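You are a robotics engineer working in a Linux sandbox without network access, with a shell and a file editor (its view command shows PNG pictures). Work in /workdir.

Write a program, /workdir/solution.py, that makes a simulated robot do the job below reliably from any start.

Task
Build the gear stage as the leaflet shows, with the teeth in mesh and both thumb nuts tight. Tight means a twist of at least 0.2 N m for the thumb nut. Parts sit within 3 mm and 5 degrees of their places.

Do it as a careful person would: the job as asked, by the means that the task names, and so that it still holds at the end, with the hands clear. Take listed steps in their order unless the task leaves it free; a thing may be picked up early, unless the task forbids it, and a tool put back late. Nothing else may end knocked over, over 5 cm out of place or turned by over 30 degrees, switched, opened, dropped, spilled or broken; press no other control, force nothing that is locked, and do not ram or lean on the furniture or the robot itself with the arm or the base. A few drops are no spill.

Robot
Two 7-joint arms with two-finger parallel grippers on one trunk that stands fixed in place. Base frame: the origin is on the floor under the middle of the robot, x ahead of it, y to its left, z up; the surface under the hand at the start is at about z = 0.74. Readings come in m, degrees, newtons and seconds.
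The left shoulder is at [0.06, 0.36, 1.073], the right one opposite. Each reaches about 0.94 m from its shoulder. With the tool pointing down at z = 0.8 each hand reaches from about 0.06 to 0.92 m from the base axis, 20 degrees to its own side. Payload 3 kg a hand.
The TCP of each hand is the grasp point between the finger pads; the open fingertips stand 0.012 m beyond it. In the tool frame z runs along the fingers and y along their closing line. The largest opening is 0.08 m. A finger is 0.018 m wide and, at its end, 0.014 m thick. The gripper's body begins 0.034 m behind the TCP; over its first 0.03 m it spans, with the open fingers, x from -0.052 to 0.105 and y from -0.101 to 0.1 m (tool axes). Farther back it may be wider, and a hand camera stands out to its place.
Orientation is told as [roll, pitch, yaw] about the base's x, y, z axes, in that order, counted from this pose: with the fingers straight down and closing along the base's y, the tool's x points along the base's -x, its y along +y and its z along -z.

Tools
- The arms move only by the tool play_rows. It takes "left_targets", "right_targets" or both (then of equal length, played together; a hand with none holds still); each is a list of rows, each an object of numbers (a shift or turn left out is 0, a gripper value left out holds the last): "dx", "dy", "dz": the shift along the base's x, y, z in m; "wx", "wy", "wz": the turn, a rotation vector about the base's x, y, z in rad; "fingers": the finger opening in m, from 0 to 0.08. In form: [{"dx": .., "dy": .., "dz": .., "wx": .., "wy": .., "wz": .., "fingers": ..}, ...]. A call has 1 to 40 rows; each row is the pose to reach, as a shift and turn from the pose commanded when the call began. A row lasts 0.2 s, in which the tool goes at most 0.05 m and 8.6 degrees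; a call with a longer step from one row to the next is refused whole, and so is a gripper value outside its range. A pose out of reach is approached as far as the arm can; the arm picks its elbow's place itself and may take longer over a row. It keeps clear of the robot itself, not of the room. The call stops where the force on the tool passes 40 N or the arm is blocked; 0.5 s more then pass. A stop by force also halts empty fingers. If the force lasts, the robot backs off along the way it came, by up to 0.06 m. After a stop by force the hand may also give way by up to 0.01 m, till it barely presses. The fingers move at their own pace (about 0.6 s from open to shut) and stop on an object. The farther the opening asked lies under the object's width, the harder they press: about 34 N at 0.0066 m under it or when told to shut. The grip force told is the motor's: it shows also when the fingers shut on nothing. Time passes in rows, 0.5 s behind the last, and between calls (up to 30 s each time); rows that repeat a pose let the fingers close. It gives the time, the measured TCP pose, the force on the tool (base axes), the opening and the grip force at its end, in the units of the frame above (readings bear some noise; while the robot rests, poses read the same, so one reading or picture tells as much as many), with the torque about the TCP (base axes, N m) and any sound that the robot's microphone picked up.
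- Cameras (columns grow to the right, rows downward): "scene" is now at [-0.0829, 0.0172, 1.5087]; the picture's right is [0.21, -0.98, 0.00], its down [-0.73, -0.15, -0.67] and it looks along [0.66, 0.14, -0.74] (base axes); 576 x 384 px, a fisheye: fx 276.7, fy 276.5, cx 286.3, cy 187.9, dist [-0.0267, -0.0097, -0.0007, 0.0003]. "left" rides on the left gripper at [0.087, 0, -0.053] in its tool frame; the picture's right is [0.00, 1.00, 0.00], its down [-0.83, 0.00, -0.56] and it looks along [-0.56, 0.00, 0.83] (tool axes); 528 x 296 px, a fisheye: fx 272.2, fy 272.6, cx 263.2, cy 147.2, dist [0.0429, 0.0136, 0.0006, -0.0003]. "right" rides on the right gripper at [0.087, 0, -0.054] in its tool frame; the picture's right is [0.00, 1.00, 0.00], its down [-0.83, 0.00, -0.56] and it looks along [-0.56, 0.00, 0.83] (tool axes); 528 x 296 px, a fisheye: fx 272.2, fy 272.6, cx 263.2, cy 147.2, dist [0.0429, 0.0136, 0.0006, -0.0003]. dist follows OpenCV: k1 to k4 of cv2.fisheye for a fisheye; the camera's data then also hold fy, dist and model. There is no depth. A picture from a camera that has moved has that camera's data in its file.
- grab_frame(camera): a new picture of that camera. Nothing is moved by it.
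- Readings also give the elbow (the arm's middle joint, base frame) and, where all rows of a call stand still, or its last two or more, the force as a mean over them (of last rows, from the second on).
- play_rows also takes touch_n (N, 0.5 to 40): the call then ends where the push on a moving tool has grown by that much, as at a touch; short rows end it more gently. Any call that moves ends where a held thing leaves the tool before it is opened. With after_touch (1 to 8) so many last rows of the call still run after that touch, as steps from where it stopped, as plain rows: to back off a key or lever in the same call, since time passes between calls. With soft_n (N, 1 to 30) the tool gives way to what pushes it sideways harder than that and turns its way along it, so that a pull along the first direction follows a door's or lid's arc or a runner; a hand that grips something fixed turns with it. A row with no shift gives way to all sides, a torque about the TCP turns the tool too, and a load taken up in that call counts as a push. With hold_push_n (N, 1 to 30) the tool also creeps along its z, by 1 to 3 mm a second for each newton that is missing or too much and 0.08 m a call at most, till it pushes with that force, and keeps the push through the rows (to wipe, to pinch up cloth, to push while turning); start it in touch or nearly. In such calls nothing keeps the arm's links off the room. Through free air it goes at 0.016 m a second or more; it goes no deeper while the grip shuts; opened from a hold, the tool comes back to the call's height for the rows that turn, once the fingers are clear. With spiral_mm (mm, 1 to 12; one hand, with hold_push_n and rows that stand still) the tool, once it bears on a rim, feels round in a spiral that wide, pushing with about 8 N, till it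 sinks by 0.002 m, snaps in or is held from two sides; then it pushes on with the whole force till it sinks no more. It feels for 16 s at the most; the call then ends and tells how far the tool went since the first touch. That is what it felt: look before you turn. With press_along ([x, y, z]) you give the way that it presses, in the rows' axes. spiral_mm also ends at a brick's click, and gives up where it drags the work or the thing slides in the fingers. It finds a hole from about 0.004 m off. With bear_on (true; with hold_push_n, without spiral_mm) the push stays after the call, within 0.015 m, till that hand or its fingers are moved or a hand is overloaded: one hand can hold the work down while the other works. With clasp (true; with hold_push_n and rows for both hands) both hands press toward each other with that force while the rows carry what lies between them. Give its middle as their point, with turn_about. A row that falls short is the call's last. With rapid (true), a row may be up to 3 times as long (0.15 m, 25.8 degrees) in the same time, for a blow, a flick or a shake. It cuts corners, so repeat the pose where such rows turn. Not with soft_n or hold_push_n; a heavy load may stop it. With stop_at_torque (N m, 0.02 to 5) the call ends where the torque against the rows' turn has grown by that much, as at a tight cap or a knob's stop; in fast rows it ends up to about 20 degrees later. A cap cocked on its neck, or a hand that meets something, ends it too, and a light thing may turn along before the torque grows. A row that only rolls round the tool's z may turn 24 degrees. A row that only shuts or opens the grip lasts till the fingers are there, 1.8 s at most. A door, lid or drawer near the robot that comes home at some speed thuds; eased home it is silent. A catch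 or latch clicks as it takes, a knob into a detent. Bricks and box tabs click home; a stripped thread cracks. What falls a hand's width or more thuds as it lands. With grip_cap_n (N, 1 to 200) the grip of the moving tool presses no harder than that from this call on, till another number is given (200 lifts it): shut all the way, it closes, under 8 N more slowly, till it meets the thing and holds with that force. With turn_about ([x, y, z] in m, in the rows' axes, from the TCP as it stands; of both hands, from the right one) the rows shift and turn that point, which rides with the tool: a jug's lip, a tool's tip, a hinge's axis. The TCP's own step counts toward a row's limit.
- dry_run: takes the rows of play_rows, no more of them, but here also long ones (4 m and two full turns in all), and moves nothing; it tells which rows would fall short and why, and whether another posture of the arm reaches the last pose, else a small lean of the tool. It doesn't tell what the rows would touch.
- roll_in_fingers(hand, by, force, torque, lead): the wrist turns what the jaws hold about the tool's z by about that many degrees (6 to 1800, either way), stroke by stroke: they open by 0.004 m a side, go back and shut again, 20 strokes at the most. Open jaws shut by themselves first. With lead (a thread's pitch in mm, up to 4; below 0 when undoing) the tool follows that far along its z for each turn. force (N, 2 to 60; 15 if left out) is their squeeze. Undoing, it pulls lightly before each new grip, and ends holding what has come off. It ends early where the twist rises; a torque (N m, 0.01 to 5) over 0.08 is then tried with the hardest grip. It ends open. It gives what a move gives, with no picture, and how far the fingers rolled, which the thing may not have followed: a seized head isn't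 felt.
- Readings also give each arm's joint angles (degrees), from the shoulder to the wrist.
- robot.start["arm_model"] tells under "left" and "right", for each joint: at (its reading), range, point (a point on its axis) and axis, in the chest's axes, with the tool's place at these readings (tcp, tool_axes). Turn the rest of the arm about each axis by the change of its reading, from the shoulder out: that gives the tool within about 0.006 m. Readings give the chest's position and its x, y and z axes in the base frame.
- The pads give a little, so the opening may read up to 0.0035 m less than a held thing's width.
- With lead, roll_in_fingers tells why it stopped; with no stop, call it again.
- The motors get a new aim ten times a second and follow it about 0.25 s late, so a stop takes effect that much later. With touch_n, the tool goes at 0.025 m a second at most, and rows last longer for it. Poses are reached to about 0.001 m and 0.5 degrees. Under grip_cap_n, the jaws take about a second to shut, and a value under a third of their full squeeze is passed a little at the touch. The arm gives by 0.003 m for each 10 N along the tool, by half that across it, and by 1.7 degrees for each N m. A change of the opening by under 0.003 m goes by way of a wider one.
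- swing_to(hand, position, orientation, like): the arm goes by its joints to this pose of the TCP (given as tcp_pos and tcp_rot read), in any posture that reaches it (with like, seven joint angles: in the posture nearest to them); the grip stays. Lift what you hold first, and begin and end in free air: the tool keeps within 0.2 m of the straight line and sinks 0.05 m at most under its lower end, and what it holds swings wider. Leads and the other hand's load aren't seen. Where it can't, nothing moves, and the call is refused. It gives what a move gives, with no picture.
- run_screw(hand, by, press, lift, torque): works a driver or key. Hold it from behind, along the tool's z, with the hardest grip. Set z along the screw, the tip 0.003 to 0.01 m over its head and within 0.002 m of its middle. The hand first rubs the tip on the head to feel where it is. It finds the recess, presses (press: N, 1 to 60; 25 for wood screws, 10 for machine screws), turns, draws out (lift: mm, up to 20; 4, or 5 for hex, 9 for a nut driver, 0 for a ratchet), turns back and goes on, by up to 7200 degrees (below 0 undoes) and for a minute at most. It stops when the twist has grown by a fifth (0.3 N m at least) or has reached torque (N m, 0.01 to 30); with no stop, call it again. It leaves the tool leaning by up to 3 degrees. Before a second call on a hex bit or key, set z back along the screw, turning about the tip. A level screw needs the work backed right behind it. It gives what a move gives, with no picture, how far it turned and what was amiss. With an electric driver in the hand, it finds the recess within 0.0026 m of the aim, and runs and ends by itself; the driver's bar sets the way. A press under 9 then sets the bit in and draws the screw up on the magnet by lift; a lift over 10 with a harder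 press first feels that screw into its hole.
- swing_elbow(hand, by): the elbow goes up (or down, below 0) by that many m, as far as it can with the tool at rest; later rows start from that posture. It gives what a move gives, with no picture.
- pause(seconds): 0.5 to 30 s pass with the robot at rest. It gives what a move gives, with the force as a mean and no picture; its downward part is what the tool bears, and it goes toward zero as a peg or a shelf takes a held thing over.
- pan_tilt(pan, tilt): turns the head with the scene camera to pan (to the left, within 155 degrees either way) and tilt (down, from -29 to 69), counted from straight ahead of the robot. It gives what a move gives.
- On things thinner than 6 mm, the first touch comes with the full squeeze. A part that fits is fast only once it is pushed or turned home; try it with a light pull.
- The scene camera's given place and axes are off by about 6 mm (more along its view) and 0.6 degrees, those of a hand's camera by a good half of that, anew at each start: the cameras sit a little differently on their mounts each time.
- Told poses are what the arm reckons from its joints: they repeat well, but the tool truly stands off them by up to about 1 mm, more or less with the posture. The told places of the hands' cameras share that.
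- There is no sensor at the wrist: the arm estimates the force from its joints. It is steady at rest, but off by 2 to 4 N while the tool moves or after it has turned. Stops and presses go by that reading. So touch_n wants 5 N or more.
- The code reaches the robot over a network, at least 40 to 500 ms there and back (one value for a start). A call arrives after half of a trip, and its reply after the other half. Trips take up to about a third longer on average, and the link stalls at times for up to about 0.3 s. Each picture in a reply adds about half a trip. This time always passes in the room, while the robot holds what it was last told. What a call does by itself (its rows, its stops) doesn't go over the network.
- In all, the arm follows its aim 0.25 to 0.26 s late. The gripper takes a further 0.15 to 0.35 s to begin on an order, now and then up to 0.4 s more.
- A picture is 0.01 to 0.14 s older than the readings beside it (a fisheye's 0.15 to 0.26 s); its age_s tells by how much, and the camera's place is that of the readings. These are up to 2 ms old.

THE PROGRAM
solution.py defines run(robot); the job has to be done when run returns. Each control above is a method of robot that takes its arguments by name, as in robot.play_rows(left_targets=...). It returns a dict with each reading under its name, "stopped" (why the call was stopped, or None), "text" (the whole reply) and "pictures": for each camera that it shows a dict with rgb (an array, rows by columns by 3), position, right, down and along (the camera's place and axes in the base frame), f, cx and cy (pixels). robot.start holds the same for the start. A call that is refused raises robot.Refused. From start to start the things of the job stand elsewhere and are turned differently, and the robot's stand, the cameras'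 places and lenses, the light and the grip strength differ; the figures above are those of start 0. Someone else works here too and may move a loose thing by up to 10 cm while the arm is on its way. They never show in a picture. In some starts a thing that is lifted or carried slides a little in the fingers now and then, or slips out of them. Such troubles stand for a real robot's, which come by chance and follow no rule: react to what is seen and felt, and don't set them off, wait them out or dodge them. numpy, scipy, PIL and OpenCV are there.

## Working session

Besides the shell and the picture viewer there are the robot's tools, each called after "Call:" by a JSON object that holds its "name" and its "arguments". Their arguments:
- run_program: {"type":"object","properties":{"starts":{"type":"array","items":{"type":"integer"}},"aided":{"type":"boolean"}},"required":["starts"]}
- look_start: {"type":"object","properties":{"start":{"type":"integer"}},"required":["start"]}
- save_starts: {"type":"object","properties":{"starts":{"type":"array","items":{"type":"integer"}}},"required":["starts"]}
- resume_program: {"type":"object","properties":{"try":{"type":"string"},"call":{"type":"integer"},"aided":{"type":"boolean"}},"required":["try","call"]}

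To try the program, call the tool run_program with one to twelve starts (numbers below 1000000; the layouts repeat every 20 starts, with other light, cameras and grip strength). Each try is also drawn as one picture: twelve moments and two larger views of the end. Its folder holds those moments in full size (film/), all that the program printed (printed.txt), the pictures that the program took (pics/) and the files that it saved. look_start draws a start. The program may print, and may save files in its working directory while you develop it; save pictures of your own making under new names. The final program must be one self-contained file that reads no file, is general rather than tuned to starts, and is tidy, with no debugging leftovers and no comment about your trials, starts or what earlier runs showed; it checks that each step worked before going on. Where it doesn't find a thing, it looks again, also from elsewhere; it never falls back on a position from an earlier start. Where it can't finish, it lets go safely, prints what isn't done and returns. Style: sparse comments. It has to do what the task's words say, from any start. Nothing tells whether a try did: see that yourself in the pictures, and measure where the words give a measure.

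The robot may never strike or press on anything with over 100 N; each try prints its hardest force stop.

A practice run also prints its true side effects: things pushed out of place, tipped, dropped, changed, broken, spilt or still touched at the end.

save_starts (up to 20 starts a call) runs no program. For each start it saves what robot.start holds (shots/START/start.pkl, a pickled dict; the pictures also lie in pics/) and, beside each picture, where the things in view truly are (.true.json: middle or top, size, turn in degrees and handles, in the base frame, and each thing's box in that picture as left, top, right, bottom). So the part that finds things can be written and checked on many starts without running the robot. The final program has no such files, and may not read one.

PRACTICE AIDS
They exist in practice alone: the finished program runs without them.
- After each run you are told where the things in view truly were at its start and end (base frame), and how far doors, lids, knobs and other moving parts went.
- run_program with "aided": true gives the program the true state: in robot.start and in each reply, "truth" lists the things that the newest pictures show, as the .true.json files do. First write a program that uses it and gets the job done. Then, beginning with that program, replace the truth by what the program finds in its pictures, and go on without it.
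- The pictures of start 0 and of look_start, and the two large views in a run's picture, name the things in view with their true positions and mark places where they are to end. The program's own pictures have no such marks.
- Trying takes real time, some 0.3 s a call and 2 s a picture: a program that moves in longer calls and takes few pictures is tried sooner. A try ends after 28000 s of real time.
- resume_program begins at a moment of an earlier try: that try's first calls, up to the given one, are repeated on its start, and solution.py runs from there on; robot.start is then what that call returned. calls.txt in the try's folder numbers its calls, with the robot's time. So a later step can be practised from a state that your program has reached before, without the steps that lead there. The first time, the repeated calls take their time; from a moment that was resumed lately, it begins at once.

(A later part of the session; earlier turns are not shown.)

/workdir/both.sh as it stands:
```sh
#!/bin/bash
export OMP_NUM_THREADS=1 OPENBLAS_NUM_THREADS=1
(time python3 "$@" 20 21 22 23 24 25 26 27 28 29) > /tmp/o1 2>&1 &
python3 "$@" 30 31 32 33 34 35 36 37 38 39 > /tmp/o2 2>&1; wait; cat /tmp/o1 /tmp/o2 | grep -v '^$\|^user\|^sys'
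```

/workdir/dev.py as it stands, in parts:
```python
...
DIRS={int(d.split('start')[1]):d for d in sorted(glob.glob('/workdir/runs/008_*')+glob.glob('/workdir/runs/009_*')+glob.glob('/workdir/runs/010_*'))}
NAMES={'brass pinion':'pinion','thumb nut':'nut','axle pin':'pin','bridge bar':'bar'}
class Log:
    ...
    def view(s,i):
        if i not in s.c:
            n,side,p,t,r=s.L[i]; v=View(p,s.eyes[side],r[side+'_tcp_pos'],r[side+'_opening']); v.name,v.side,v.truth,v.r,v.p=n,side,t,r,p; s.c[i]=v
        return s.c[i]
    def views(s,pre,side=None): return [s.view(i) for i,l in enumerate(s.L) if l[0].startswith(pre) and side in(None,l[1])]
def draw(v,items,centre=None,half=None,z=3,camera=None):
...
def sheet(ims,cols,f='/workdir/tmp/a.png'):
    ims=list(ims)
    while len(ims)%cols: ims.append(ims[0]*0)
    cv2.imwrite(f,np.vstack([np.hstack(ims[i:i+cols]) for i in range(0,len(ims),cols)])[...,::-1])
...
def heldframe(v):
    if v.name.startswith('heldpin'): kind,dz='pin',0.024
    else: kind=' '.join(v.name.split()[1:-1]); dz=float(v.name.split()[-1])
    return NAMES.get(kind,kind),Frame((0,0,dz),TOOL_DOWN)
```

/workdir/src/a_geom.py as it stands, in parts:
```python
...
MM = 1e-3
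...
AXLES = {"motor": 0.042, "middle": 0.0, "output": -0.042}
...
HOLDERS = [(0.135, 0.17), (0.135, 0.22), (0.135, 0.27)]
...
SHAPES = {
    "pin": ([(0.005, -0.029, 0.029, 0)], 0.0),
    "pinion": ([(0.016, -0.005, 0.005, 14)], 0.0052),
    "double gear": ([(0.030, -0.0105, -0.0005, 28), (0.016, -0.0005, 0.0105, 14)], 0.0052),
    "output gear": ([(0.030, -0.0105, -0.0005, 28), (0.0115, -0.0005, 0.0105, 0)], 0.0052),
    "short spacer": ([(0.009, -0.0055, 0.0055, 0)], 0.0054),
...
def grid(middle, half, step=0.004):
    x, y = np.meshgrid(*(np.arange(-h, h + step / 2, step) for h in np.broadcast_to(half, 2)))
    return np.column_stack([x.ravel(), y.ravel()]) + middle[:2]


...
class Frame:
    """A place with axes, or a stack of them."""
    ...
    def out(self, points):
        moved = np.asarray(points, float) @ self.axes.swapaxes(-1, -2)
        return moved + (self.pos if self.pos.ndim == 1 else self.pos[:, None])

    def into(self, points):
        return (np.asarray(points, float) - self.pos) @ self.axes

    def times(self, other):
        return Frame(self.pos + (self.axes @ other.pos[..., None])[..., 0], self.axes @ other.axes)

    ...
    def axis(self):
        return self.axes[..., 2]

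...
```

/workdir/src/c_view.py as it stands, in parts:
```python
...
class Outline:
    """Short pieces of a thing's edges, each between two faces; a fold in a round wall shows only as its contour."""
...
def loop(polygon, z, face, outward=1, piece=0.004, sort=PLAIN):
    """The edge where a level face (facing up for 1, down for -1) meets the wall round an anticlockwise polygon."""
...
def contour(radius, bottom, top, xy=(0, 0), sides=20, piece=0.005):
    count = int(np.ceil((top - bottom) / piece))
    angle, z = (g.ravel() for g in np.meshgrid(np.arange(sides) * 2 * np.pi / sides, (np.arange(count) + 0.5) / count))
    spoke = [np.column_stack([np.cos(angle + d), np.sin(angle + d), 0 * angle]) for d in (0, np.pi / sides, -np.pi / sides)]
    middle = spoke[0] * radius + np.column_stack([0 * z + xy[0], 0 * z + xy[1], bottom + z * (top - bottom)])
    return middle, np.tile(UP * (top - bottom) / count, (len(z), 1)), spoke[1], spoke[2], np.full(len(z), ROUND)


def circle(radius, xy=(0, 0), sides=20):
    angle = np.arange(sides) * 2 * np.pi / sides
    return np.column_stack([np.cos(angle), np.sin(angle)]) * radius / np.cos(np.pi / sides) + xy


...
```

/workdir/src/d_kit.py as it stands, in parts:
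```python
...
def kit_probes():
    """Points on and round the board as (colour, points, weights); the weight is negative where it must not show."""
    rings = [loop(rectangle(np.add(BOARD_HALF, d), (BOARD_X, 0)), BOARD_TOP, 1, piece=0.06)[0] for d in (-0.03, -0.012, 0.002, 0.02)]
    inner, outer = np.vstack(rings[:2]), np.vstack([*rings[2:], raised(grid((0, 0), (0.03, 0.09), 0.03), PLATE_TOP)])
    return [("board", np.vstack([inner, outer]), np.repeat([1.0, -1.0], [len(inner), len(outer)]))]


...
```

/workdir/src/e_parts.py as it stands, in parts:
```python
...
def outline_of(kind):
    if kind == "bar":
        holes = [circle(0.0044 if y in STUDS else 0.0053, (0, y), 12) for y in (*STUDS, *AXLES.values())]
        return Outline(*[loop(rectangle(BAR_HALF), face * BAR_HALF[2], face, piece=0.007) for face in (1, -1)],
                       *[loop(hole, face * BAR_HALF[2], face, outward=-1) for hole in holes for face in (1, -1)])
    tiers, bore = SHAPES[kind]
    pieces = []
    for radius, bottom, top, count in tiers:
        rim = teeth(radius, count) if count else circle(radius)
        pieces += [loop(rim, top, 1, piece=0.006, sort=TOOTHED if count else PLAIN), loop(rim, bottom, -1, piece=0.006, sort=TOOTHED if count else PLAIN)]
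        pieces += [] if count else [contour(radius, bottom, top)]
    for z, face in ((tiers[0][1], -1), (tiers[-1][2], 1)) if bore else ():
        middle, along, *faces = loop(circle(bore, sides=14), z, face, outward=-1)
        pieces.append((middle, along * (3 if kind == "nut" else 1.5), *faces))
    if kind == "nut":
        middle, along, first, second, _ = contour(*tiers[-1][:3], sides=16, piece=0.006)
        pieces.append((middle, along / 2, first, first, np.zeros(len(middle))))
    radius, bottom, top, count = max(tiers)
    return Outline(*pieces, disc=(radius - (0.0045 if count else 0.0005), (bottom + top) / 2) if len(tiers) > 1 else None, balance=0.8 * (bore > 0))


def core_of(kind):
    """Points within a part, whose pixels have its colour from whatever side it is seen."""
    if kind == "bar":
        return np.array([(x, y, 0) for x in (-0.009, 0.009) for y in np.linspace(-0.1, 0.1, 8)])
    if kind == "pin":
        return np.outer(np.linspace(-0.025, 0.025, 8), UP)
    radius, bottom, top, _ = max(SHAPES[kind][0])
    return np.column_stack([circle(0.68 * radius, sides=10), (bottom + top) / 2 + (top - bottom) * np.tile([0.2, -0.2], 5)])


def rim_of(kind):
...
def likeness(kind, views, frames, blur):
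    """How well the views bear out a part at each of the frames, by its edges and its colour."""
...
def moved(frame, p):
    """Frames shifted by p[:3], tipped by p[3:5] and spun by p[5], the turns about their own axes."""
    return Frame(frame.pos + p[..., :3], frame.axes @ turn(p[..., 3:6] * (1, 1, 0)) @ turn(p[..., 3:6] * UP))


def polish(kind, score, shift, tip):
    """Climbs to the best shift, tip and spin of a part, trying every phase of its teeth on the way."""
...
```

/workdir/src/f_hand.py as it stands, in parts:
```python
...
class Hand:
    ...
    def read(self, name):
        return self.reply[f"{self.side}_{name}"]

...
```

View /workdir/tmp/a.png

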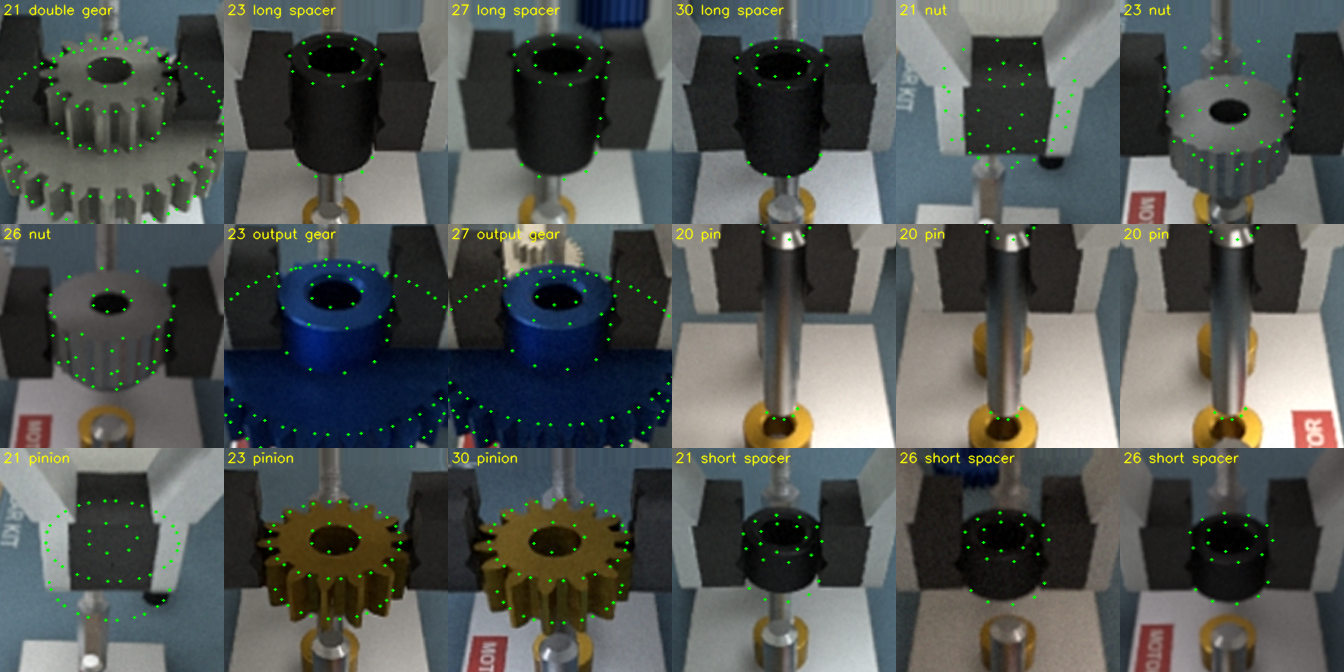

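```bash
cd /workdir && cat >> src/e_parts.py <<'E'


def fit_upright(kind, views, frame, shift):
    """Fits a part that stands as in the frame, give or take a shift; returns the score and the frame."""
    best, value = polish(kind, lambda p, blur: likeness(kind, views, moved(frame, p), blur), shift, 0.0)
    return value, moved(frame, best)


def fit_held(kind, view, held):
    """Fits a part between the pads, where it may have slid or tipped; returns the score and its frame in the tool's."""
    tip = np.abs(held.axes[1, :2])

    def score(p, blur):
        doubt = np.sqrt(((p[:, :3] / 0.002) ** 2).sum(1) + ((p[:, 3:5] / 0.06) ** 2).sum(1))
        return likeness(kind, [view], view.tool.times(moved(held, p)), blur) - 0.03 * np.log1p(doubt ** 2)

    slides = [(x, 0, z, *(tip * a), 0) for x, z in grid((0, 0.004), (0.012, 0.014), 0.002) for a in np.radians(np.arange(-30, 31, 6))]
    starts = np.zeros(6), slides[score(np.array(slides), 1.5).argmax()]
    fits = [polish(kind, lambda p, blur: score(p + start, blur), (0.0015, 0.0003, 0.0015), 0.04 * tip) for start in starts]
    value, best = max(((value, p + start) for (p, value), start in zip(fits, starts)), key=lambda fit: fit[0])
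    return value, moved(held, best * (1, 0, 1, 1, 1, 0))
E
cat > evalheld.py <<'E'
from dev import *
res=[]
for k in map(int,sys.argv[1:]):
    G=Log(k)
    for v in G.views('held'):
        kind,h=heldframe(v)
        if v.r[v.side+'_opening']<0.004: continue
        T=[t for t in v.truth if NAMES.get(t['name'],t['name'])==kind]; t=min(T,key=lambda t:np.linalg.norm(t['centre']-v.tool.out(h.pos)))
        t0=time.time(); s,f=fit_held(kind,v,h); dt=time.time()-t0
        tr=(v.tool.into(t['centre'])-h.pos)*1e3; got=(f.pos-h.pos)*1e3; phi=np.degrees(np.arctan2(f.axis[0],-f.axis[2]))
        res.append((kind,s,got[0],got[2],phi,dt,np.abs(tr).max()<1.6 and t['tilt']<1))
        if not res[-1][-1] or np.abs(got).max()>1.3 or abs(phi)>2 or s<0.25: print(k,kind,'s %.2f'%s,'true',tr,t['tilt'],'got',got,'%.1f'%phi)
for kind in SHAPES:
    a=np.array([r[1:-1] for r in res if r[0]==kind and r[-1]])
    if len(a): print('%-13s'%kind,len(a),'score',np.percentile(a[:,0],[0,10,50]),'mean',a[:,1:4].mean(0),'sd',a[:,1:4].std(0),'t',a[:,4].mean().round(1))
E
./both.sh evalheld.py
```

```text
20 pin s 0.52 true [-0.22 -0.12 -0.5 ] 0 got [0.23 0.   0.28] 3.6
20 pin s 0.58 true [-0.18  0.26  0.7 ] 0 got [ 0.1   0.   -0.19] 4.1
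21 pin s 0.62 true [-0.25 -0.12  0.3 ] 0 got [-0.4   0.    0.85] 3.3
21 pin s 0.48 true [-1.15 -0.3   9.9 ] 1 got [-2.15  0.    5.61] -14.6
21 pin s 0.55 true [-0.57 -0.43  0.1 ] 0 got [0.35 0.   0.13] 3.0
21 double gear s 0.39 true [ 0.32  0.08 -1.1 ] 0 got [ 1.18  0.   -1.45] 0.2
21 short spacer s 0.27 true [-1.09 -0.21 -1.8 ] 3 got [-3.74  0.    0.59] 2.6
22 pin s 0.62 true [-0.62 -0.09  0.4 ] 0 got [0.3  0.   0.33] 3.6
22 pin s 0.61 true [-0.32  0.23  1.3 ] 0 got [0.21 0.   0.9 ] 3.9
22 pin s 0.59 true [-0.22  0.52 -0.4 ] 0 got [-0.73  0.    0.7 ] 2.9
23 pin s 0.46 true [ 0.56 -0.6   1.2 ] 0 got [1.25 0.   1.  ] 3.8
23 pin s 0.32 true [ 0.27 -0.08  0.5 ] 0 got [-4.26  0.   -3.12] -17.8
23 pin s 0.53 true [ 0.07 -1.    0.1 ] 0 got [ 1.93  0.   -0.09] 3.6
23 pinion s 0.40 true [ 0.3  -0.77  0.9 ] 0 got [ 1.5   0.   -0.33] 0.7
23 long spacer s 0.31 true [-1.68 -0.63  0.5 ] 1 got [-1.95  0.    0.43] 2.1
23 nut s 0.23 true [ 0.16 -0.18  8.2 ] 0 got [0.97 0.   7.5 ] 0.3
24 pin s 0.61 true [0.24 0.68 0.4 ] 0 got [ 0.08  0.   -0.19] 4.3
24 pin s 0.50 true [ 0.49  0.37 -0.4 ] 0 got [-0.92  0.   -1.31] -0.3
24 pin s 0.48 true [ 0.57  0.78 -0.3 ] 0 got [-0.73  0.   -1.45] 0.6
24 long spacer s 0.23 true [-0.9  0.3  0.5] 0 got [-3.19  0.    1.59] 0.7
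24 short spacer s 0.28 true [ 1.24 -0.4   7.3 ] 0 got [-1.67  0.    8.81] 2.8
25 pin s 0.45 true [-0.93  0.04  0.  ] 0 got [-0.71  0.    0.2 ] 3.3
25 pin s 0.43 true [-0.82  0.15 -0.3 ] 0 got [ 0.91  0.   -1.26] 4.4
25 pin s 0.46 true [ 0.06  0.25 -0.2 ] 0 got [0.35 0.   0.08] 2.7
25 long spacer s 0.33 true [-0.69  0.09 -0.9 ] 0 got [-2.05  0.    0.42] 1.7
25 short spacer s 0.31 true [-1.19  0.29 -1.9 ] 0 got [-3.63  0.    0.15] 2.1
26 pin s 0.22 true [-2.94  0.58 -0.81] 1 got [-9.56  0.   -1.32] -14.1
26 short spacer s 0.22 true [ 2.09  0.23 -2.5 ] 1 got [-0.87  0.    0.08] 0.9
26 short spacer s 0.29 true [-0.61  0.17 -0.7 ] 0 got [-1.36  0.    1.24] 2.0
27 pin s 0.37 true [-0.51 -0.23 -0.1 ] 0 got [-3.22  0.   -0.48] -4.3
27 pin s 0.44 true [0.08 0.95 0.1 ] 0 got [-1.15  0.    0.88] 4.1
27 pin s 0.49 true [-0.41  0.08  0.6 ] 0 got [-0.68  0.    0.96] 3.9
27 long spacer s 0.29 true [-1.21  0.79 -0.2 ] 0 got [-2.29  0.    1.09] 1.6
27 short spacer s 0.26 true [-0.29 -0.2  -1.2 ] 0 got [-2.89  0.    0.66] 3.1
27 output gear s 0.24 true [ 0.48 -0.45 -0.5 ] 0 got [1.17 0.   0.12] 0.2
27 short spacer s 0.31 true [ 0.39 -0.47 -1.6 ] 0 got [-2.24  0.    0.86] 2.9
28 pin s 0.60 true [ 0.06  0.02 -0.1 ] 0 got [0.79 0.   0.97] 3.6
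28 pin s 0.51 true [ 0.55  0.11 -0.  ] 0 got [0.62 0.   1.28] 2.5
28 pin s 0.55 true [ 0.57  0.42 -0.  ] 0 got [0.57 0.   0.88] 2.7
28 short spacer s 0.26 true [ 0.12 -0.27 -0.4 ] 0 got [-1.64  0.    2.01] 2.7
28 short spacer s 0.27 true [-0.08  0.19 -1.  ] 0 got [-3.41  0.    0.85] 4.2
29 pin s 0.49 true [ 0.38  0.06 -0.1 ] 0 got [-0.92  0.    0.69] 3.5
29 pin s 0.57 true [ 0.78 -0.55 -0.5 ] 0 got [-0.1   0.    0.57] 3.5
29 pin s 0.57 true [ 0.89 -0.76 -0.2 ] 0 got [-0.02  0.    0.8 ] 3.7
29 double gear s 0.35 true [-0.01 -1.07 -1.3 ] 0 got [ 0.12  0.   -1.32] 0.0
29 pinion s 0.36 true [0.69 0.13 8.8 ] 0 got [1.13 0.   7.54] 0.4
29 long spacer s 0.34 true [ 1.11 -0.2  -0.  ] 0 got [-1.57  0.    1.73] 0.1
pin           26 score [0.32 0.44 0.51] mean [-0.28  0.12  2.  ] sd [1.25 0.98 4.39] t 0.2
pinion        2 score [0.4  0.41 0.42] mean [ 0.91 -0.26  0.54] sd [0.58 0.08 0.16] t 0.1
double gear   2 score [0.35 0.36 0.37] mean [ 0.65 -1.38  0.12] sd [0.53 0.07 0.08] t 0.3
output gear   2 score [0.24 0.24 0.24] mean [ 1.18 -0.23  0.2 ] sd [0.02 0.35 0.02] t 0.3
short spacer  5 score [0.26 0.26 0.27] mean [-2.31  1.12  2.98] sd [0.76 0.48 0.69] t 0.2
long spacer   4 score [0.23 0.25 0.31] mean [-2.28  1.21  1.03] sd [0.59 0.51 0.64] t 0.1
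nut           3 score [0.32 0.32 0.36] mean [ 0.62 -0.34 -0.09] sd [0.19 0.53 0.27] t 0.2
real	0m13.307s
30 pin s 0.51 true [-0.07 -0.03  0.6 ] 0 got [-0.53  0.    1.46] 3.6
30 pin s 0.46 true [-0.47 -0.41 -0.5 ] 0 got [0.22 0.   0.23] 3.3
30 pin s 0.50 true [ 0.14  0.44 12.4 ] 0 got [0.14 0.   8.52] -30.8
30 short spacer s 0.24 true [ 1.08 -0.2  -1.6 ] 0 got [-1.96  0.    1.09] 3.0
30 pinion s 0.41 true [ 1.22 -0.07  0.4 ] 0 got [ 1.95  0.   -0.3 ] 0.2
30 short spacer s 0.32 true [ 1.11  0.43 -1.8 ] 0 got [-1.46  0.   -0.06] 1.7
31 pin s 0.42 true [ 0.22 -0.21 -0.1 ] 0 got [0.28 0.   0.64] 4.4
31 pin s 0.22 true [ 0.35  0.11 -0.7 ] 0 got [ 0.27  0.   -1.12] 5.3
31 pin s 0.45 true [-0.26  0.3  -0.1 ] 0 got [ 3.75  0.   31.46] -33.1
32 pin s 0.38 true [-0.19  0.85 -0.2 ] 0 got [-0.88  0.    0.53] 3.6
32 pin s 0.24 true [-0.1  -0.34  0.8 ] 0 got [-1.9   0.   -1.07] 0.1
32 pin s 0.57 true [-0.4   0.06 -0.1 ] 0 got [-0.77  0.    1.65] 2.8
32 double gear s 0.22 true [ 0.13 -0.28 -0.1 ] 0 got [ 1.35  0.   -1.67] -2.0
32 long spacer s 0.30 true [-0.97  0.1  -1.39] 0 got [-2.46  0.    0.08] 2.1
32 output gear s 0.26 true [ 0.67 -0.33 -1.  ] 0 got [ 2.01  0.   -3.09] 3.3
32 short spacer s 0.37 true [-0.61 -0.75 -0.51] 0 got [-3.11  0.    1.3 ] 2.3
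33 pin s 0.55 true [-0.74  0.14  0.1 ] 0 got [-1.5  0.  -0.8] -0.4
33 pin s 0.67 true [-0.94  0.41  0.5 ] 0 got [0.01 0.   0.05] 4.0
33 pin s 0.71 true [ 0.26  1.01 -0.  ] 0 got [ 0.16  0.   -0.21] 3.8
33 short spacer s 0.29 true [ 0.29 -0.26 -1.9 ] 2 got [-1.75  0.   -0.28] 1.6
33 long spacer s 0.32 true [ 0.2   0.24 -0.7 ] 0 got [-1.4   0.    0.96] 1.6
34 pin s 0.69 true [ 0.67  0.16 -0.4 ] 0 got [ 1.61  0.   -0.71] 3.9
34 pin s 0.58 true [0.68 0.56 0.3 ] 0 got [ 1.94  0.   -1.03] 3.4
34 pin s 0.64 true [-0.23 -0.25 -0.4 ] 0 got [0.45 0.   0.3 ] 2.5
34 short spacer s 0.27 true [-0.54 -0.35  0.1 ] 0 got [-0.8   0.    1.35] 1.9
35 pin s 0.66 true [-1.14 -0.4  -0.2 ] 0 got [-0.64  0.    0.77] 3.7
35 pin s 0.52 true [ 0.17  0.21 -0.5 ] 0 got [ 0.25  0.   -1.81] 0.2
35 pin s 0.62 true [ 0.02  0.08 -0.2 ] 0 got [-0.23  0.    0.4 ] 4.1
35 double gear s 0.29 true [ 0.33  0.11 -1.2 ] 0 got [ 1.93  0.   -1.41] -0.3
36 pin s 0.54 true [ 0.48 -0.1  -0.  ] 0 got [0.68 0.   0.1 ] 3.6
36 pin s 0.57 true [ 0.59 -0.12  0.3 ] 0 got [0.7  0.   3.22] -12.8
36 pin s 0.62 true [-0.31 -0.62  0.  ] 0 got [1.03 0.   0.21] 3.5
36 short spacer s 0.29 true [ 1.21  0.92 -0.4 ] 0 got [-0.76  0.    0.76] 2.5
36 pinion s 0.37 true [-1.65  0.73  0.21] 1 got [ 0.13  0.   -0.73] 0.1
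37 pin s 0.65 true [ 0.14 -0.17 -0.6 ] 0 got [-0.46  0.    0.56] 3.4
37 pin s 0.53 true [ 0.34 -0.68  0.9 ] 0 got [ 0.13  0.   -2.83] -2.3
37 pin s 0.57 true [ 0.73  0.32 -0.  ] 0 got [0.66 0.   0.57] 3.3
37 double gear s 0.28 true [0.2  0.05 3.9 ] 0 got [2.02 0.   2.25] -0.9
37 pinion s 0.41 true [-0.4   0.13  2.4 ] 0 got [0.89 0.   1.82] 0.2
37 short spacer s 0.36 true [ 0.9   0.13 -0.4 ] 0 got [-0.7   0.    1.27] 2.0
38 pin s 0.68 true [-0.55  0.17 -0.6 ] 0 got [0.49 0.   0.32] 3.3
38 pin s 0.64 true [-0.06  0.96  5.1 ] 0 got [-4.26  0.   10.31] -12.2
38 pin s 0.45 true [-0.87  0.54  0.1 ] 0 got [ 0.46  0.   -0.03] 3.6
39 pin s 0.39 true [-0.33  0.3  -0.8 ] 1 got [-0.46  0.   -2.1 ] 0.7
39 pin s 0.34 true [ 0.16  0.19 -0.  ] 0 got [-5.14  0.   -3.52] -16.0
39 pin s 0.54 true [0.26 0.39 0.4 ] 0 got [ 0.06  0.   -0.58] 4.5
39 long spacer s 0.32 true [ 0.2   0.19 -0.3 ] 0 got [-1.58  0.   -0.09] 2.3
39 output gear s 0.25 true [-0.61 -0.59  0.1 ] 0 got [-0.19  0.   -0.59] -0.1
39 nut s 0.24 true [-0.12 -0.38  0.  ] 0 got [-0.04  0.   -0.25] -0.6
pin           27 score [0.22 0.37 0.55] mean [0.04 1.07 0.34] sd [1.47 6.1  8.15] t 0.2
pinion        3 score [0.4  0.4  0.41] mean [ 0.83 -0.4   0.2 ] sd [0.89 0.26 0.05] t 0.2
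double gear   3 score [0.22 0.23 0.27] mean [ 1.36 -1.11 -0.81] sd [0.46 0.62 0.87] t 0.4
output gear   3 score [0.25 0.25 0.26] mean [ 0.92 -1.24  0.97] sd [0.9  1.33 1.62] t 0.4
short spacer  5 score [0.24 0.25 0.29] mean [-1.47  1.16  2.36] sd [0.95 0.22 0.38] t 0.2
long spacer   5 score [0.29 0.29 0.32] mean [-1.35  0.5   1.95] sd [0.67 0.43 0.24] t 0.2
nut           6 score [0.24 0.26 0.34] mean [ 0.5  -0.11 -0.11] sd [0.49 0.54 0.3 ] t 0.2
```

```bash
cd /workdir && cat > /tmp/t.py <<'E'
import sys; sys.path.insert(0,'/workdir')
from dev import *
ims=[]
for k in (20,23,31,34):
    G=Log(k)
    v=G.views('heldpin')[1]; f=v.tool.times(heldframe(v)[1])
    ims.append(draw(v,[(OUTLINES['pin'],f)],f.out([0,0,-0.027]),30,4)); 
    v=G.views('pins')[0]; f=G.kits['left'].times(Frame((*HOLDERS[0],0.038)))
    ims.append(draw(v,[(OUTLINES['pin'],f)],f.out([0,0,0.012]),60,2))
    v=G.views('pinsin')[0]; f=G.kits['left'].times(Frame((0,0.042,0.052)))
    ims.append(draw(v,[(OUTLINES['pin'],f)],f.out([0,0,0.027]),30,4))
sheet(ims,6)
E
python3 /tmp/t.py
```

```text
(no output)
```

View /workdir/tmp/a.png

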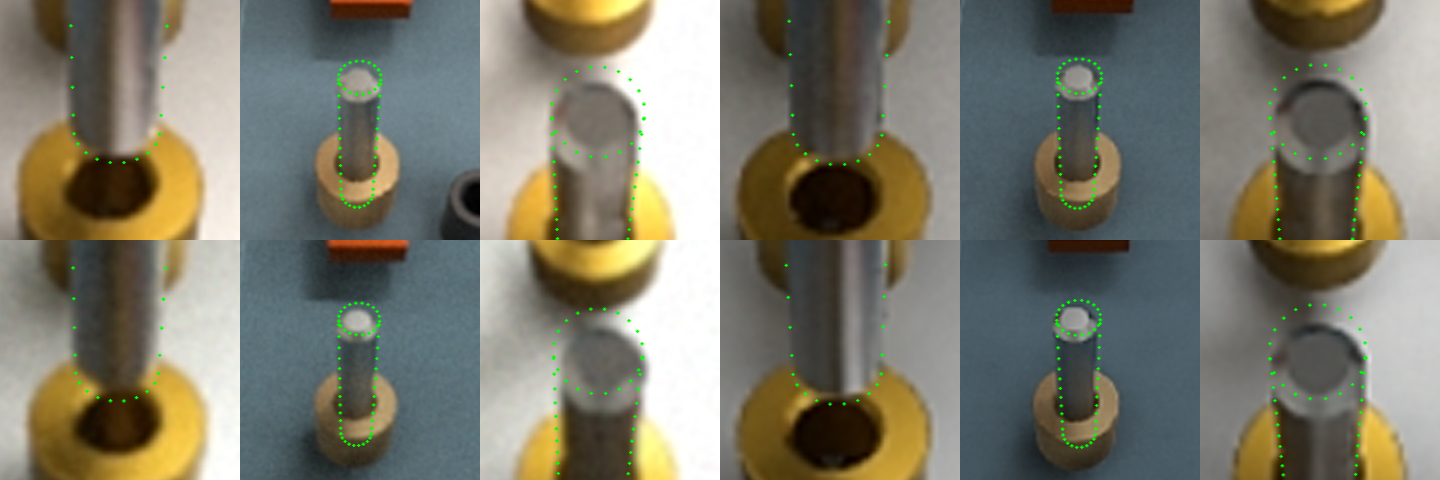

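```bash
cd /workdir && cat > /tmp/t.py <<'E'
import sys; sys.path.insert(0,'/workdir')
from dev import *
D=[]
for k in range(20,40,2):
    G=Log(k)
    for v in G.views('heldpin'): D.append(('held',v,v.tool.times(heldframe(v)[1])))
    for xy in HOLDERS[:2]: D.append(('holder',G.views('pins')[0],G.kits['left'].times(Frame((*xy,0.038)))))
    for y in AXLES.values(): D.append(('in',G.views('pinsin')[0],G.kits['left'].times(Frame((0,y,0.052)))))
P=np.zeros((9*9,6)); P[:,:2]=grid((0,0),0.0016,0.0004)
for R,c,r in [(5,0,5),(5,1.5,3.6),(5,2,3.6),(5,2.5,3.6),(5,2,3.3),(5,2,3.9),(4.8,2,3.5),(4.8,1.5,3.5),(4.6,2,3.4)]:
    R,c,r=R*MM,c*MM,r*MM
    pieces=[contour(R,c-0.029,0.029-c)]
    for f in (1,-1):
        pieces.append(loop(circle(R),f*(0.029-c),f))
        if c: pieces.append(loop(circle(r,sides=12),f*0.029,f,outward=-1))
    OUTLINES['pin']=Outline(*pieces); o={}
    for n,v,f in D:
        s=likeness('pin',[v],moved(f,P),0); o.setdefault(n,[]).append((s.max(),*(f.axes@np.zeros(3)+P[s.argmax(),:2]*1e3)))
    print(R*1e3,c*1e3,r*1e3,*['%s %s'%(n,np.round(np.median(a,0),3)) for n,a in o.items()])
E
python3 /tmp/t.py
```

```text
Traceback (most recent call last):
  File "/tmp/t.py", line 18, in <module>
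    s=likeness('pin',[v],moved(f,P),0); o.setdefault(n,[]).append((s.max(),*(f.axes@np.zeros(3)+P[s.argmax(),:2]*1e3)))
                                                                             ~~~~~~~~~~~~~~~~~~^~~~~~~~~~~~~~~~~~~~~
ValueError: operands could not be broadcast together with shapes (3,) (2,) 
```

```bash
cd /workdir && sed -i 's/f.axes@np.zeros(3)+//' /tmp/t.py && python3 /tmp/t.py
```

```text
5.0 0.0 5.0 held [ 0.42 -0.   -0.8 ] holder [0.33 0.4  0.6 ] in [ 0.5 -0.   1.6]
5.0 1.5 3.6000000000000005 held [ 0.35 -0.   -0.  ] holder [0.33 0.4  1.2 ] in [ 0.43 -0.    0.8 ]
5.0 2.0 3.6000000000000005 held [ 0.36 -0.   -0.  ] holder [0.36 0.4  0.8 ] in [ 0.44 -0.    0.8 ]
5.0 2.5 3.6000000000000005 held [ 0.34 -0.   -0.  ] holder [0.39 0.4  0.8 ] in [ 0.44 -0.    0.4 ]
5.0 2.0 3.3 held [ 0.38 -0.   -0.  ] holder [0.42 0.4  1.  ] in [ 0.46 -0.    0.8 ]
5.0 2.0 3.9 held [ 0.34 -0.   -0.  ] holder [0.33 0.4  0.8 ] in [ 0.41 -0.    0.8 ]
4.8 2.0 3.5 held [ 0.36 -0.    0.4 ] holder [0.36 0.4  0.8 ] in [ 0.44 -0.    0.8 ]
4.8 1.5 3.5 held [ 0.35 -0.    0.4 ] holder [0.35 0.4  1.2 ] in [ 0.43 -0.    0.8 ]
4.6 2.0 3.4 held [ 0.34 -0.    0.4 ] holder [0.32 0.4  0.8 ] in [ 0.41 -0.    0.8 ]
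```

```bash
cd /workdir && python3 - <<'E'
s=open('src/e_parts.py').read()
s=s.replace('''    tiers, bore = SHAPES[kind]
    pieces = []
''','''    if kind == "pin":
        return Outline(contour(0.005, -0.0266, 0.0266), *[loop(circle(0.005), face * 0.0266, face) for face in (1, -1)],
                       *[loop(circle(0.0033, sides=12), face * 0.029, face, outward=-1) for face in (1, -1)])
    tiers, bore = SHAPES[kind]
    pieces = []
''')
s=s.replace("((tiers[0][1], -1), (tiers[-1][2], 1)) if bore else ():","(tiers[0][1], -1), (tiers[-1][2], 1):")
s=s.replace("balance=0.8 * (bore > 0))","balance=0.8)")
s=s[:s.index("def fit_held")]+'''def fit_held(kind, view, held):
    """Fits a part between the pads, where it may have slid or tipped; returns the score and its frame in the tool's."""
    tip = np.abs(held.axes[1, :2])
    usual = np.array([0.004, 0.001, 0.002, 0.05, 0.05] if kind == "bar" else [0.0005, 0.0005, 0.01, 0.012, 0.012])

    def score(p, blur):
        doubt = np.log1p(((p[:, :5] / usual) ** 2).sum(1))
        return likeness(kind, [view], view.tool.times(moved(held, p)), blur) - 0.03 * doubt

    slides = np.array([(x, 0, z, *(tip * a), 0) for x, z in grid((0, 0.005), (0.012, 0.011), 0.002) for a in np.arange(-5, 6) / 10])
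    starts = np.zeros(6), slides[score(slides, 1.5).argmax()]
    fits = [polish(kind, lambda p, blur: score(p + start, blur), (0.0006, 0.0003, 0.002), 0.015 * tip) for start in starts]
    value, best = max(((value, p + start) for (p, value), start in zip(fits, starts)), key=lambda fit: fit[0])
    return value, moved(held, best * (1, 0, 1, 1, 1, 0))
'''
open('src/e_parts.py','w').write(s)
s=open('evalheld.py').read()
s=s.replace("if not res[-1][-1] or np.abs(got).max()>1.3 or abs(phi)>2 or s<0.25:","if abs(got[2]-tr[2])>2 or abs(tr[2])>3 or abs(got[0])>1 or abs(phi)>1.5 or s<0.17:")
open('evalheld.py','w').write(s)
E
./both.sh evalheld.py
```

```text
21 pin s 0.40 true [-1.15 -0.3   9.9 ] 1 got [-0.1   0.    9.36] 0.0
23 nut s 0.29 true [ 0.16 -0.18  8.2 ] 0 got [0.13 0.   8.17] 0.1
24 short spacer s 0.28 true [ 1.24 -0.4   7.3 ] 0 got [-0.29  0.    7.89] 0.4
25 long spacer s 0.27 true [-0.69  0.09 -0.9 ] 0 got [-1.45  0.    0.11] 1.1
26 pin s 0.02 true [-2.94  0.58 -0.81] 1 got [-0.72  0.   -2.73] 1.1
26 short spacer s 0.13 true [ 2.09  0.23 -2.5 ] 1 got [ 0.02  0.   -0.45] 0.0
29 pinion s 0.42 true [0.69 0.13 8.8 ] 0 got [0.09 0.   8.3 ] 0.2
pin           26 score [0.23 0.3  0.38] mean [ 0.04 -0.08 -0.32] sd [0.07 0.6  0.2 ] t 0.2
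pinion        2 score [0.37 0.37 0.39] mean [0.14 0.28 0.16] sd [0.08 0.24 0.07] t 0.2
double gear   2 score [0.36 0.36 0.36] mean [ 0.29 -1.13  0.13] sd [0.21 0.19 0.11] t 0.3
output gear   2 score [0.21 0.21 0.22] mean [0.16 0.76 0.03] sd [0.   0.31 0.01] t 0.5
short spacer  5 score [0.21 0.21 0.25] mean [-0.11 -0.04  0.08] sd [0.04 0.73 0.04] t 0.2
long spacer   4 score [0.18 0.19 0.25] mean [-0.52  0.3   0.33] sd [0.55 0.38 0.44] t 0.2
nut           3 score [0.3  0.31 0.33] mean [ 0.12 -0.03  0.01] sd [0.09 0.53 0.05] t 0.3
real	0m16.765s
30 pin s 0.42 true [ 0.14  0.44 12.4 ] 0 got [-0.26  0.   12.94] 0.2
32 double gear s -0.02 true [ 0.13 -0.28 -0.1 ] 0 got [-0.21  0.    1.29] -0.1
36 pin s 0.36 true [ 0.59 -0.12  0.3 ] 0 got [0.11 0.   1.15] -1.6
37 double gear s 0.25 true [0.2  0.05 3.9 ] 0 got [0.67 0.   3.17] 0.2
38 pin s 0.44 true [-0.06  0.96  5.1 ] 0 got [-0.1   0.   14.03] -0.1
39 long spacer s 0.25 true [ 0.2   0.19 -0.3 ] 0 got [-1.13  0.   -0.34] 1.3
pin           27 score [0.18 0.24 0.42] mean [ 0.02 -0.24 -0.32] sd [0.12 0.49 0.35] t 0.3
pinion        3 score [0.36 0.36 0.4 ] mean [0.18 0.03 0.14] sd [0.21 0.47 0.12] t 0.1
double gear   3 score [-0.02  0.04  0.25] mean [ 0.06  0.39 -0.  ] sd [0.19 0.67 0.1 ] t 0.3
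output gear   3 score [0.25 0.26 0.29] mean [ 0.08 -0.09 -0.01] sd [0.08 0.63 0.02] t 0.2
short spacer  5 score [0.22 0.23 0.26] mean [-0.08  0.48  0.14] sd [0.03 0.59 0.07] t 0.2
long spacer   5 score [0.23 0.24 0.28] mean [-0.38  0.17  0.35] sd [0.39 0.73 0.47] t 0.2
nut           6 score [0.22 0.25 0.33] mean [0.06 0.15 0.02] sd [0.06 0.64 0.04] t 0.2
```

```bash
cd /workdir && cat > /tmp/t.py <<'E'
import sys; sys.path.insert(0,'/workdir')
from dev import *
pr=kit_probes()[0]; pts=pr[1][pr[2]>0]
for k in sorted(DIRS):
    G=Log(k); o=[]
    for side in('left','right'):
        c=[]
        for v in G.views(('high','mid','cal','held'),side):
            P=G.kit.out(pts)[None]; ok=v.at(np.uint8(v.open),P)[0]>0
            if ok.sum()>5: c.append(np.median(v.at(v.image,P)[0][ok],0))
        c=np.array(c)+8; m=np.median(c,0); o+=['G %3d (%3d..%3d) r %.2f b %.2f |'%(m[1]-8,c[:,1].min()-8,c[:,1].max()-8,np.log(m[0]/m[1]),np.log(m[2]/m[1]))]
    print(k,*o)
G=Log(32)
for v in G.views('held double'):
    f=v.tool.times(heldframe(v)[1]); print(v.at(v.image,f.out(CORES['double gear'])[None]))
E
python3 /tmp/t.py
```

```text
20 G 112 ( 92..129) r -0.11 b 0.05 | G 106 ( 99..114) r -0.14 b 0.07 |
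21 G  91 ( 85..111) r -0.08 b 0.10 | G 109 ( 99..121) r -0.15 b 0.07 |
22 G 117 (109..133) r -0.15 b 0.08 | G 104 ( 97..111) r -0.11 b 0.04 |
23 G  91 ( 78..103) r -0.14 b 0.07 | G  97 ( 82..115) r -0.18 b 0.10 |
24 G  99 ( 88..107) r -0.14 b 0.08 | G  91 ( 81..103) r -0.16 b 0.06 |
25 G  80 ( 66.. 85) r -0.12 b 0.11 | G  80 ( 68.. 88) r -0.17 b 0.09 |
26 G  86 ( 78.. 89) r -0.10 b 0.01 | G  77 ( 67.. 87) r -0.11 b 0.06 |
27 G 117 (105..130) r -0.18 b 0.05 | G 103 ( 89..112) r -0.11 b 0.02 |
28 G  96 ( 79..101) r -0.20 b 0.10 | G  93 ( 88..103) r -0.17 b 0.09 |
29 G  99 ( 83..110) r -0.17 b 0.09 | G  98 ( 90..105) r -0.17 b 0.09 |
30 G  90 ( 75..100) r -0.13 b 0.12 | G  92 ( 83.. 99) r -0.15 b 0.16 |
31 G 104 ( 84..118) r -0.13 b 0.06 | G 102 ( 87..111) r -0.12 b 0.00 |
32 G  99 ( 88..116) r -0.14 b 0.07 | G  96 ( 83..111) r -0.12 b 0.06 |
33 G 104 ( 97..111) r -0.14 b 0.06 | G 103 ( 91..111) r -0.20 b 0.08 |
34 G  92 ( 82..113) r -0.16 b 0.10 | G  92 ( 84..103) r -0.15 b 0.08 |
35 G  94 ( 80..101) r -0.13 b 0.00 | G  92 ( 82.. 99) r -0.14 b 0.03 |
36 G 109 ( 99..121) r -0.16 b 0.11 | G 111 (104..113) r -0.17 b 0.07 |
37 G 117 ( 96..131) r -0.15 b 0.15 | G 109 ( 89..131) r -0.12 b 0.10 |
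38 G 109 ( 95..124) r -0.24 b 0.15 | G  81 ( 70.. 87) r -0.10 b 0.09 |
39 G  86 ( 79..101) r -0.19 b 0.07 | G  81 ( 70.. 93) r -0.21 b 0.13 |
[[[16 15 11]
  [77 77 71]
  [22 24 22]
  [74 74 66]
  [79 79 69]
  [94 93 84]
  [89 88 81]
  [79 80 70]
  [36 36 34]
  [67 68 61]]]
```

```bash
cd /workdir && cat > /tmp/t.py <<'E'
import sys; sys.path.insert(0,'/workdir')
from dev import *
pr=kit_probes()[0]; pts=pr[1][pr[2]>0]; R=[]
for k in sorted(DIRS):
    G=Log(k)
    for side in('left','right'):
        c=[];t=[]
        for v in G.views(('mid','cal'),side):
            P=G.kit.out(pts)[None]; ok=v.at(np.uint8(v.open),P)[0]>0
            if ok.sum()>5: c.append(np.median(v.at(v.image,P)[0][ok],0))
        h=G.views('high',side)[0]; px=np.float32(h.p['rgb']).reshape(-1,3)+8
        br=px[:,1]; sel=px[(br>np.percentile(br,50))&(br<np.percentile(br,90))]; w=np.median(sel,0)
        m=np.median(c,0)+8
        R.append([np.log(m[1]),np.log(m[0]/m[1]),np.log(m[2]/m[1]),np.log(w[1]),np.log(w[0]/w[1]),np.log(w[2]/w[1])])
R=np.array(R); np.set_printoptions(precision=3)
print('board',R[:,:3].mean(0),R[:,:3].std(0)); print('white',R[:,3:].mean(0),R[:,3:].std(0),np.exp(R[:,3].mean())); D=R[:,:3]-R[:,3:]; print('ratio',D.mean(0),D.std(0),D.min(0),D.max(0))
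E
python3 /tmp/t.py
```

```text
board [ 4.674 -0.166  0.078] [0.105 0.034 0.038]
white [ 5.126 -0.005 -0.049] [0.104 0.03  0.033] 168.33917084138682
ratio [-0.452 -0.161  0.127] [0.079 0.023 0.014] [-0.674 -0.194  0.097] [-0.167 -0.069  0.153]
```

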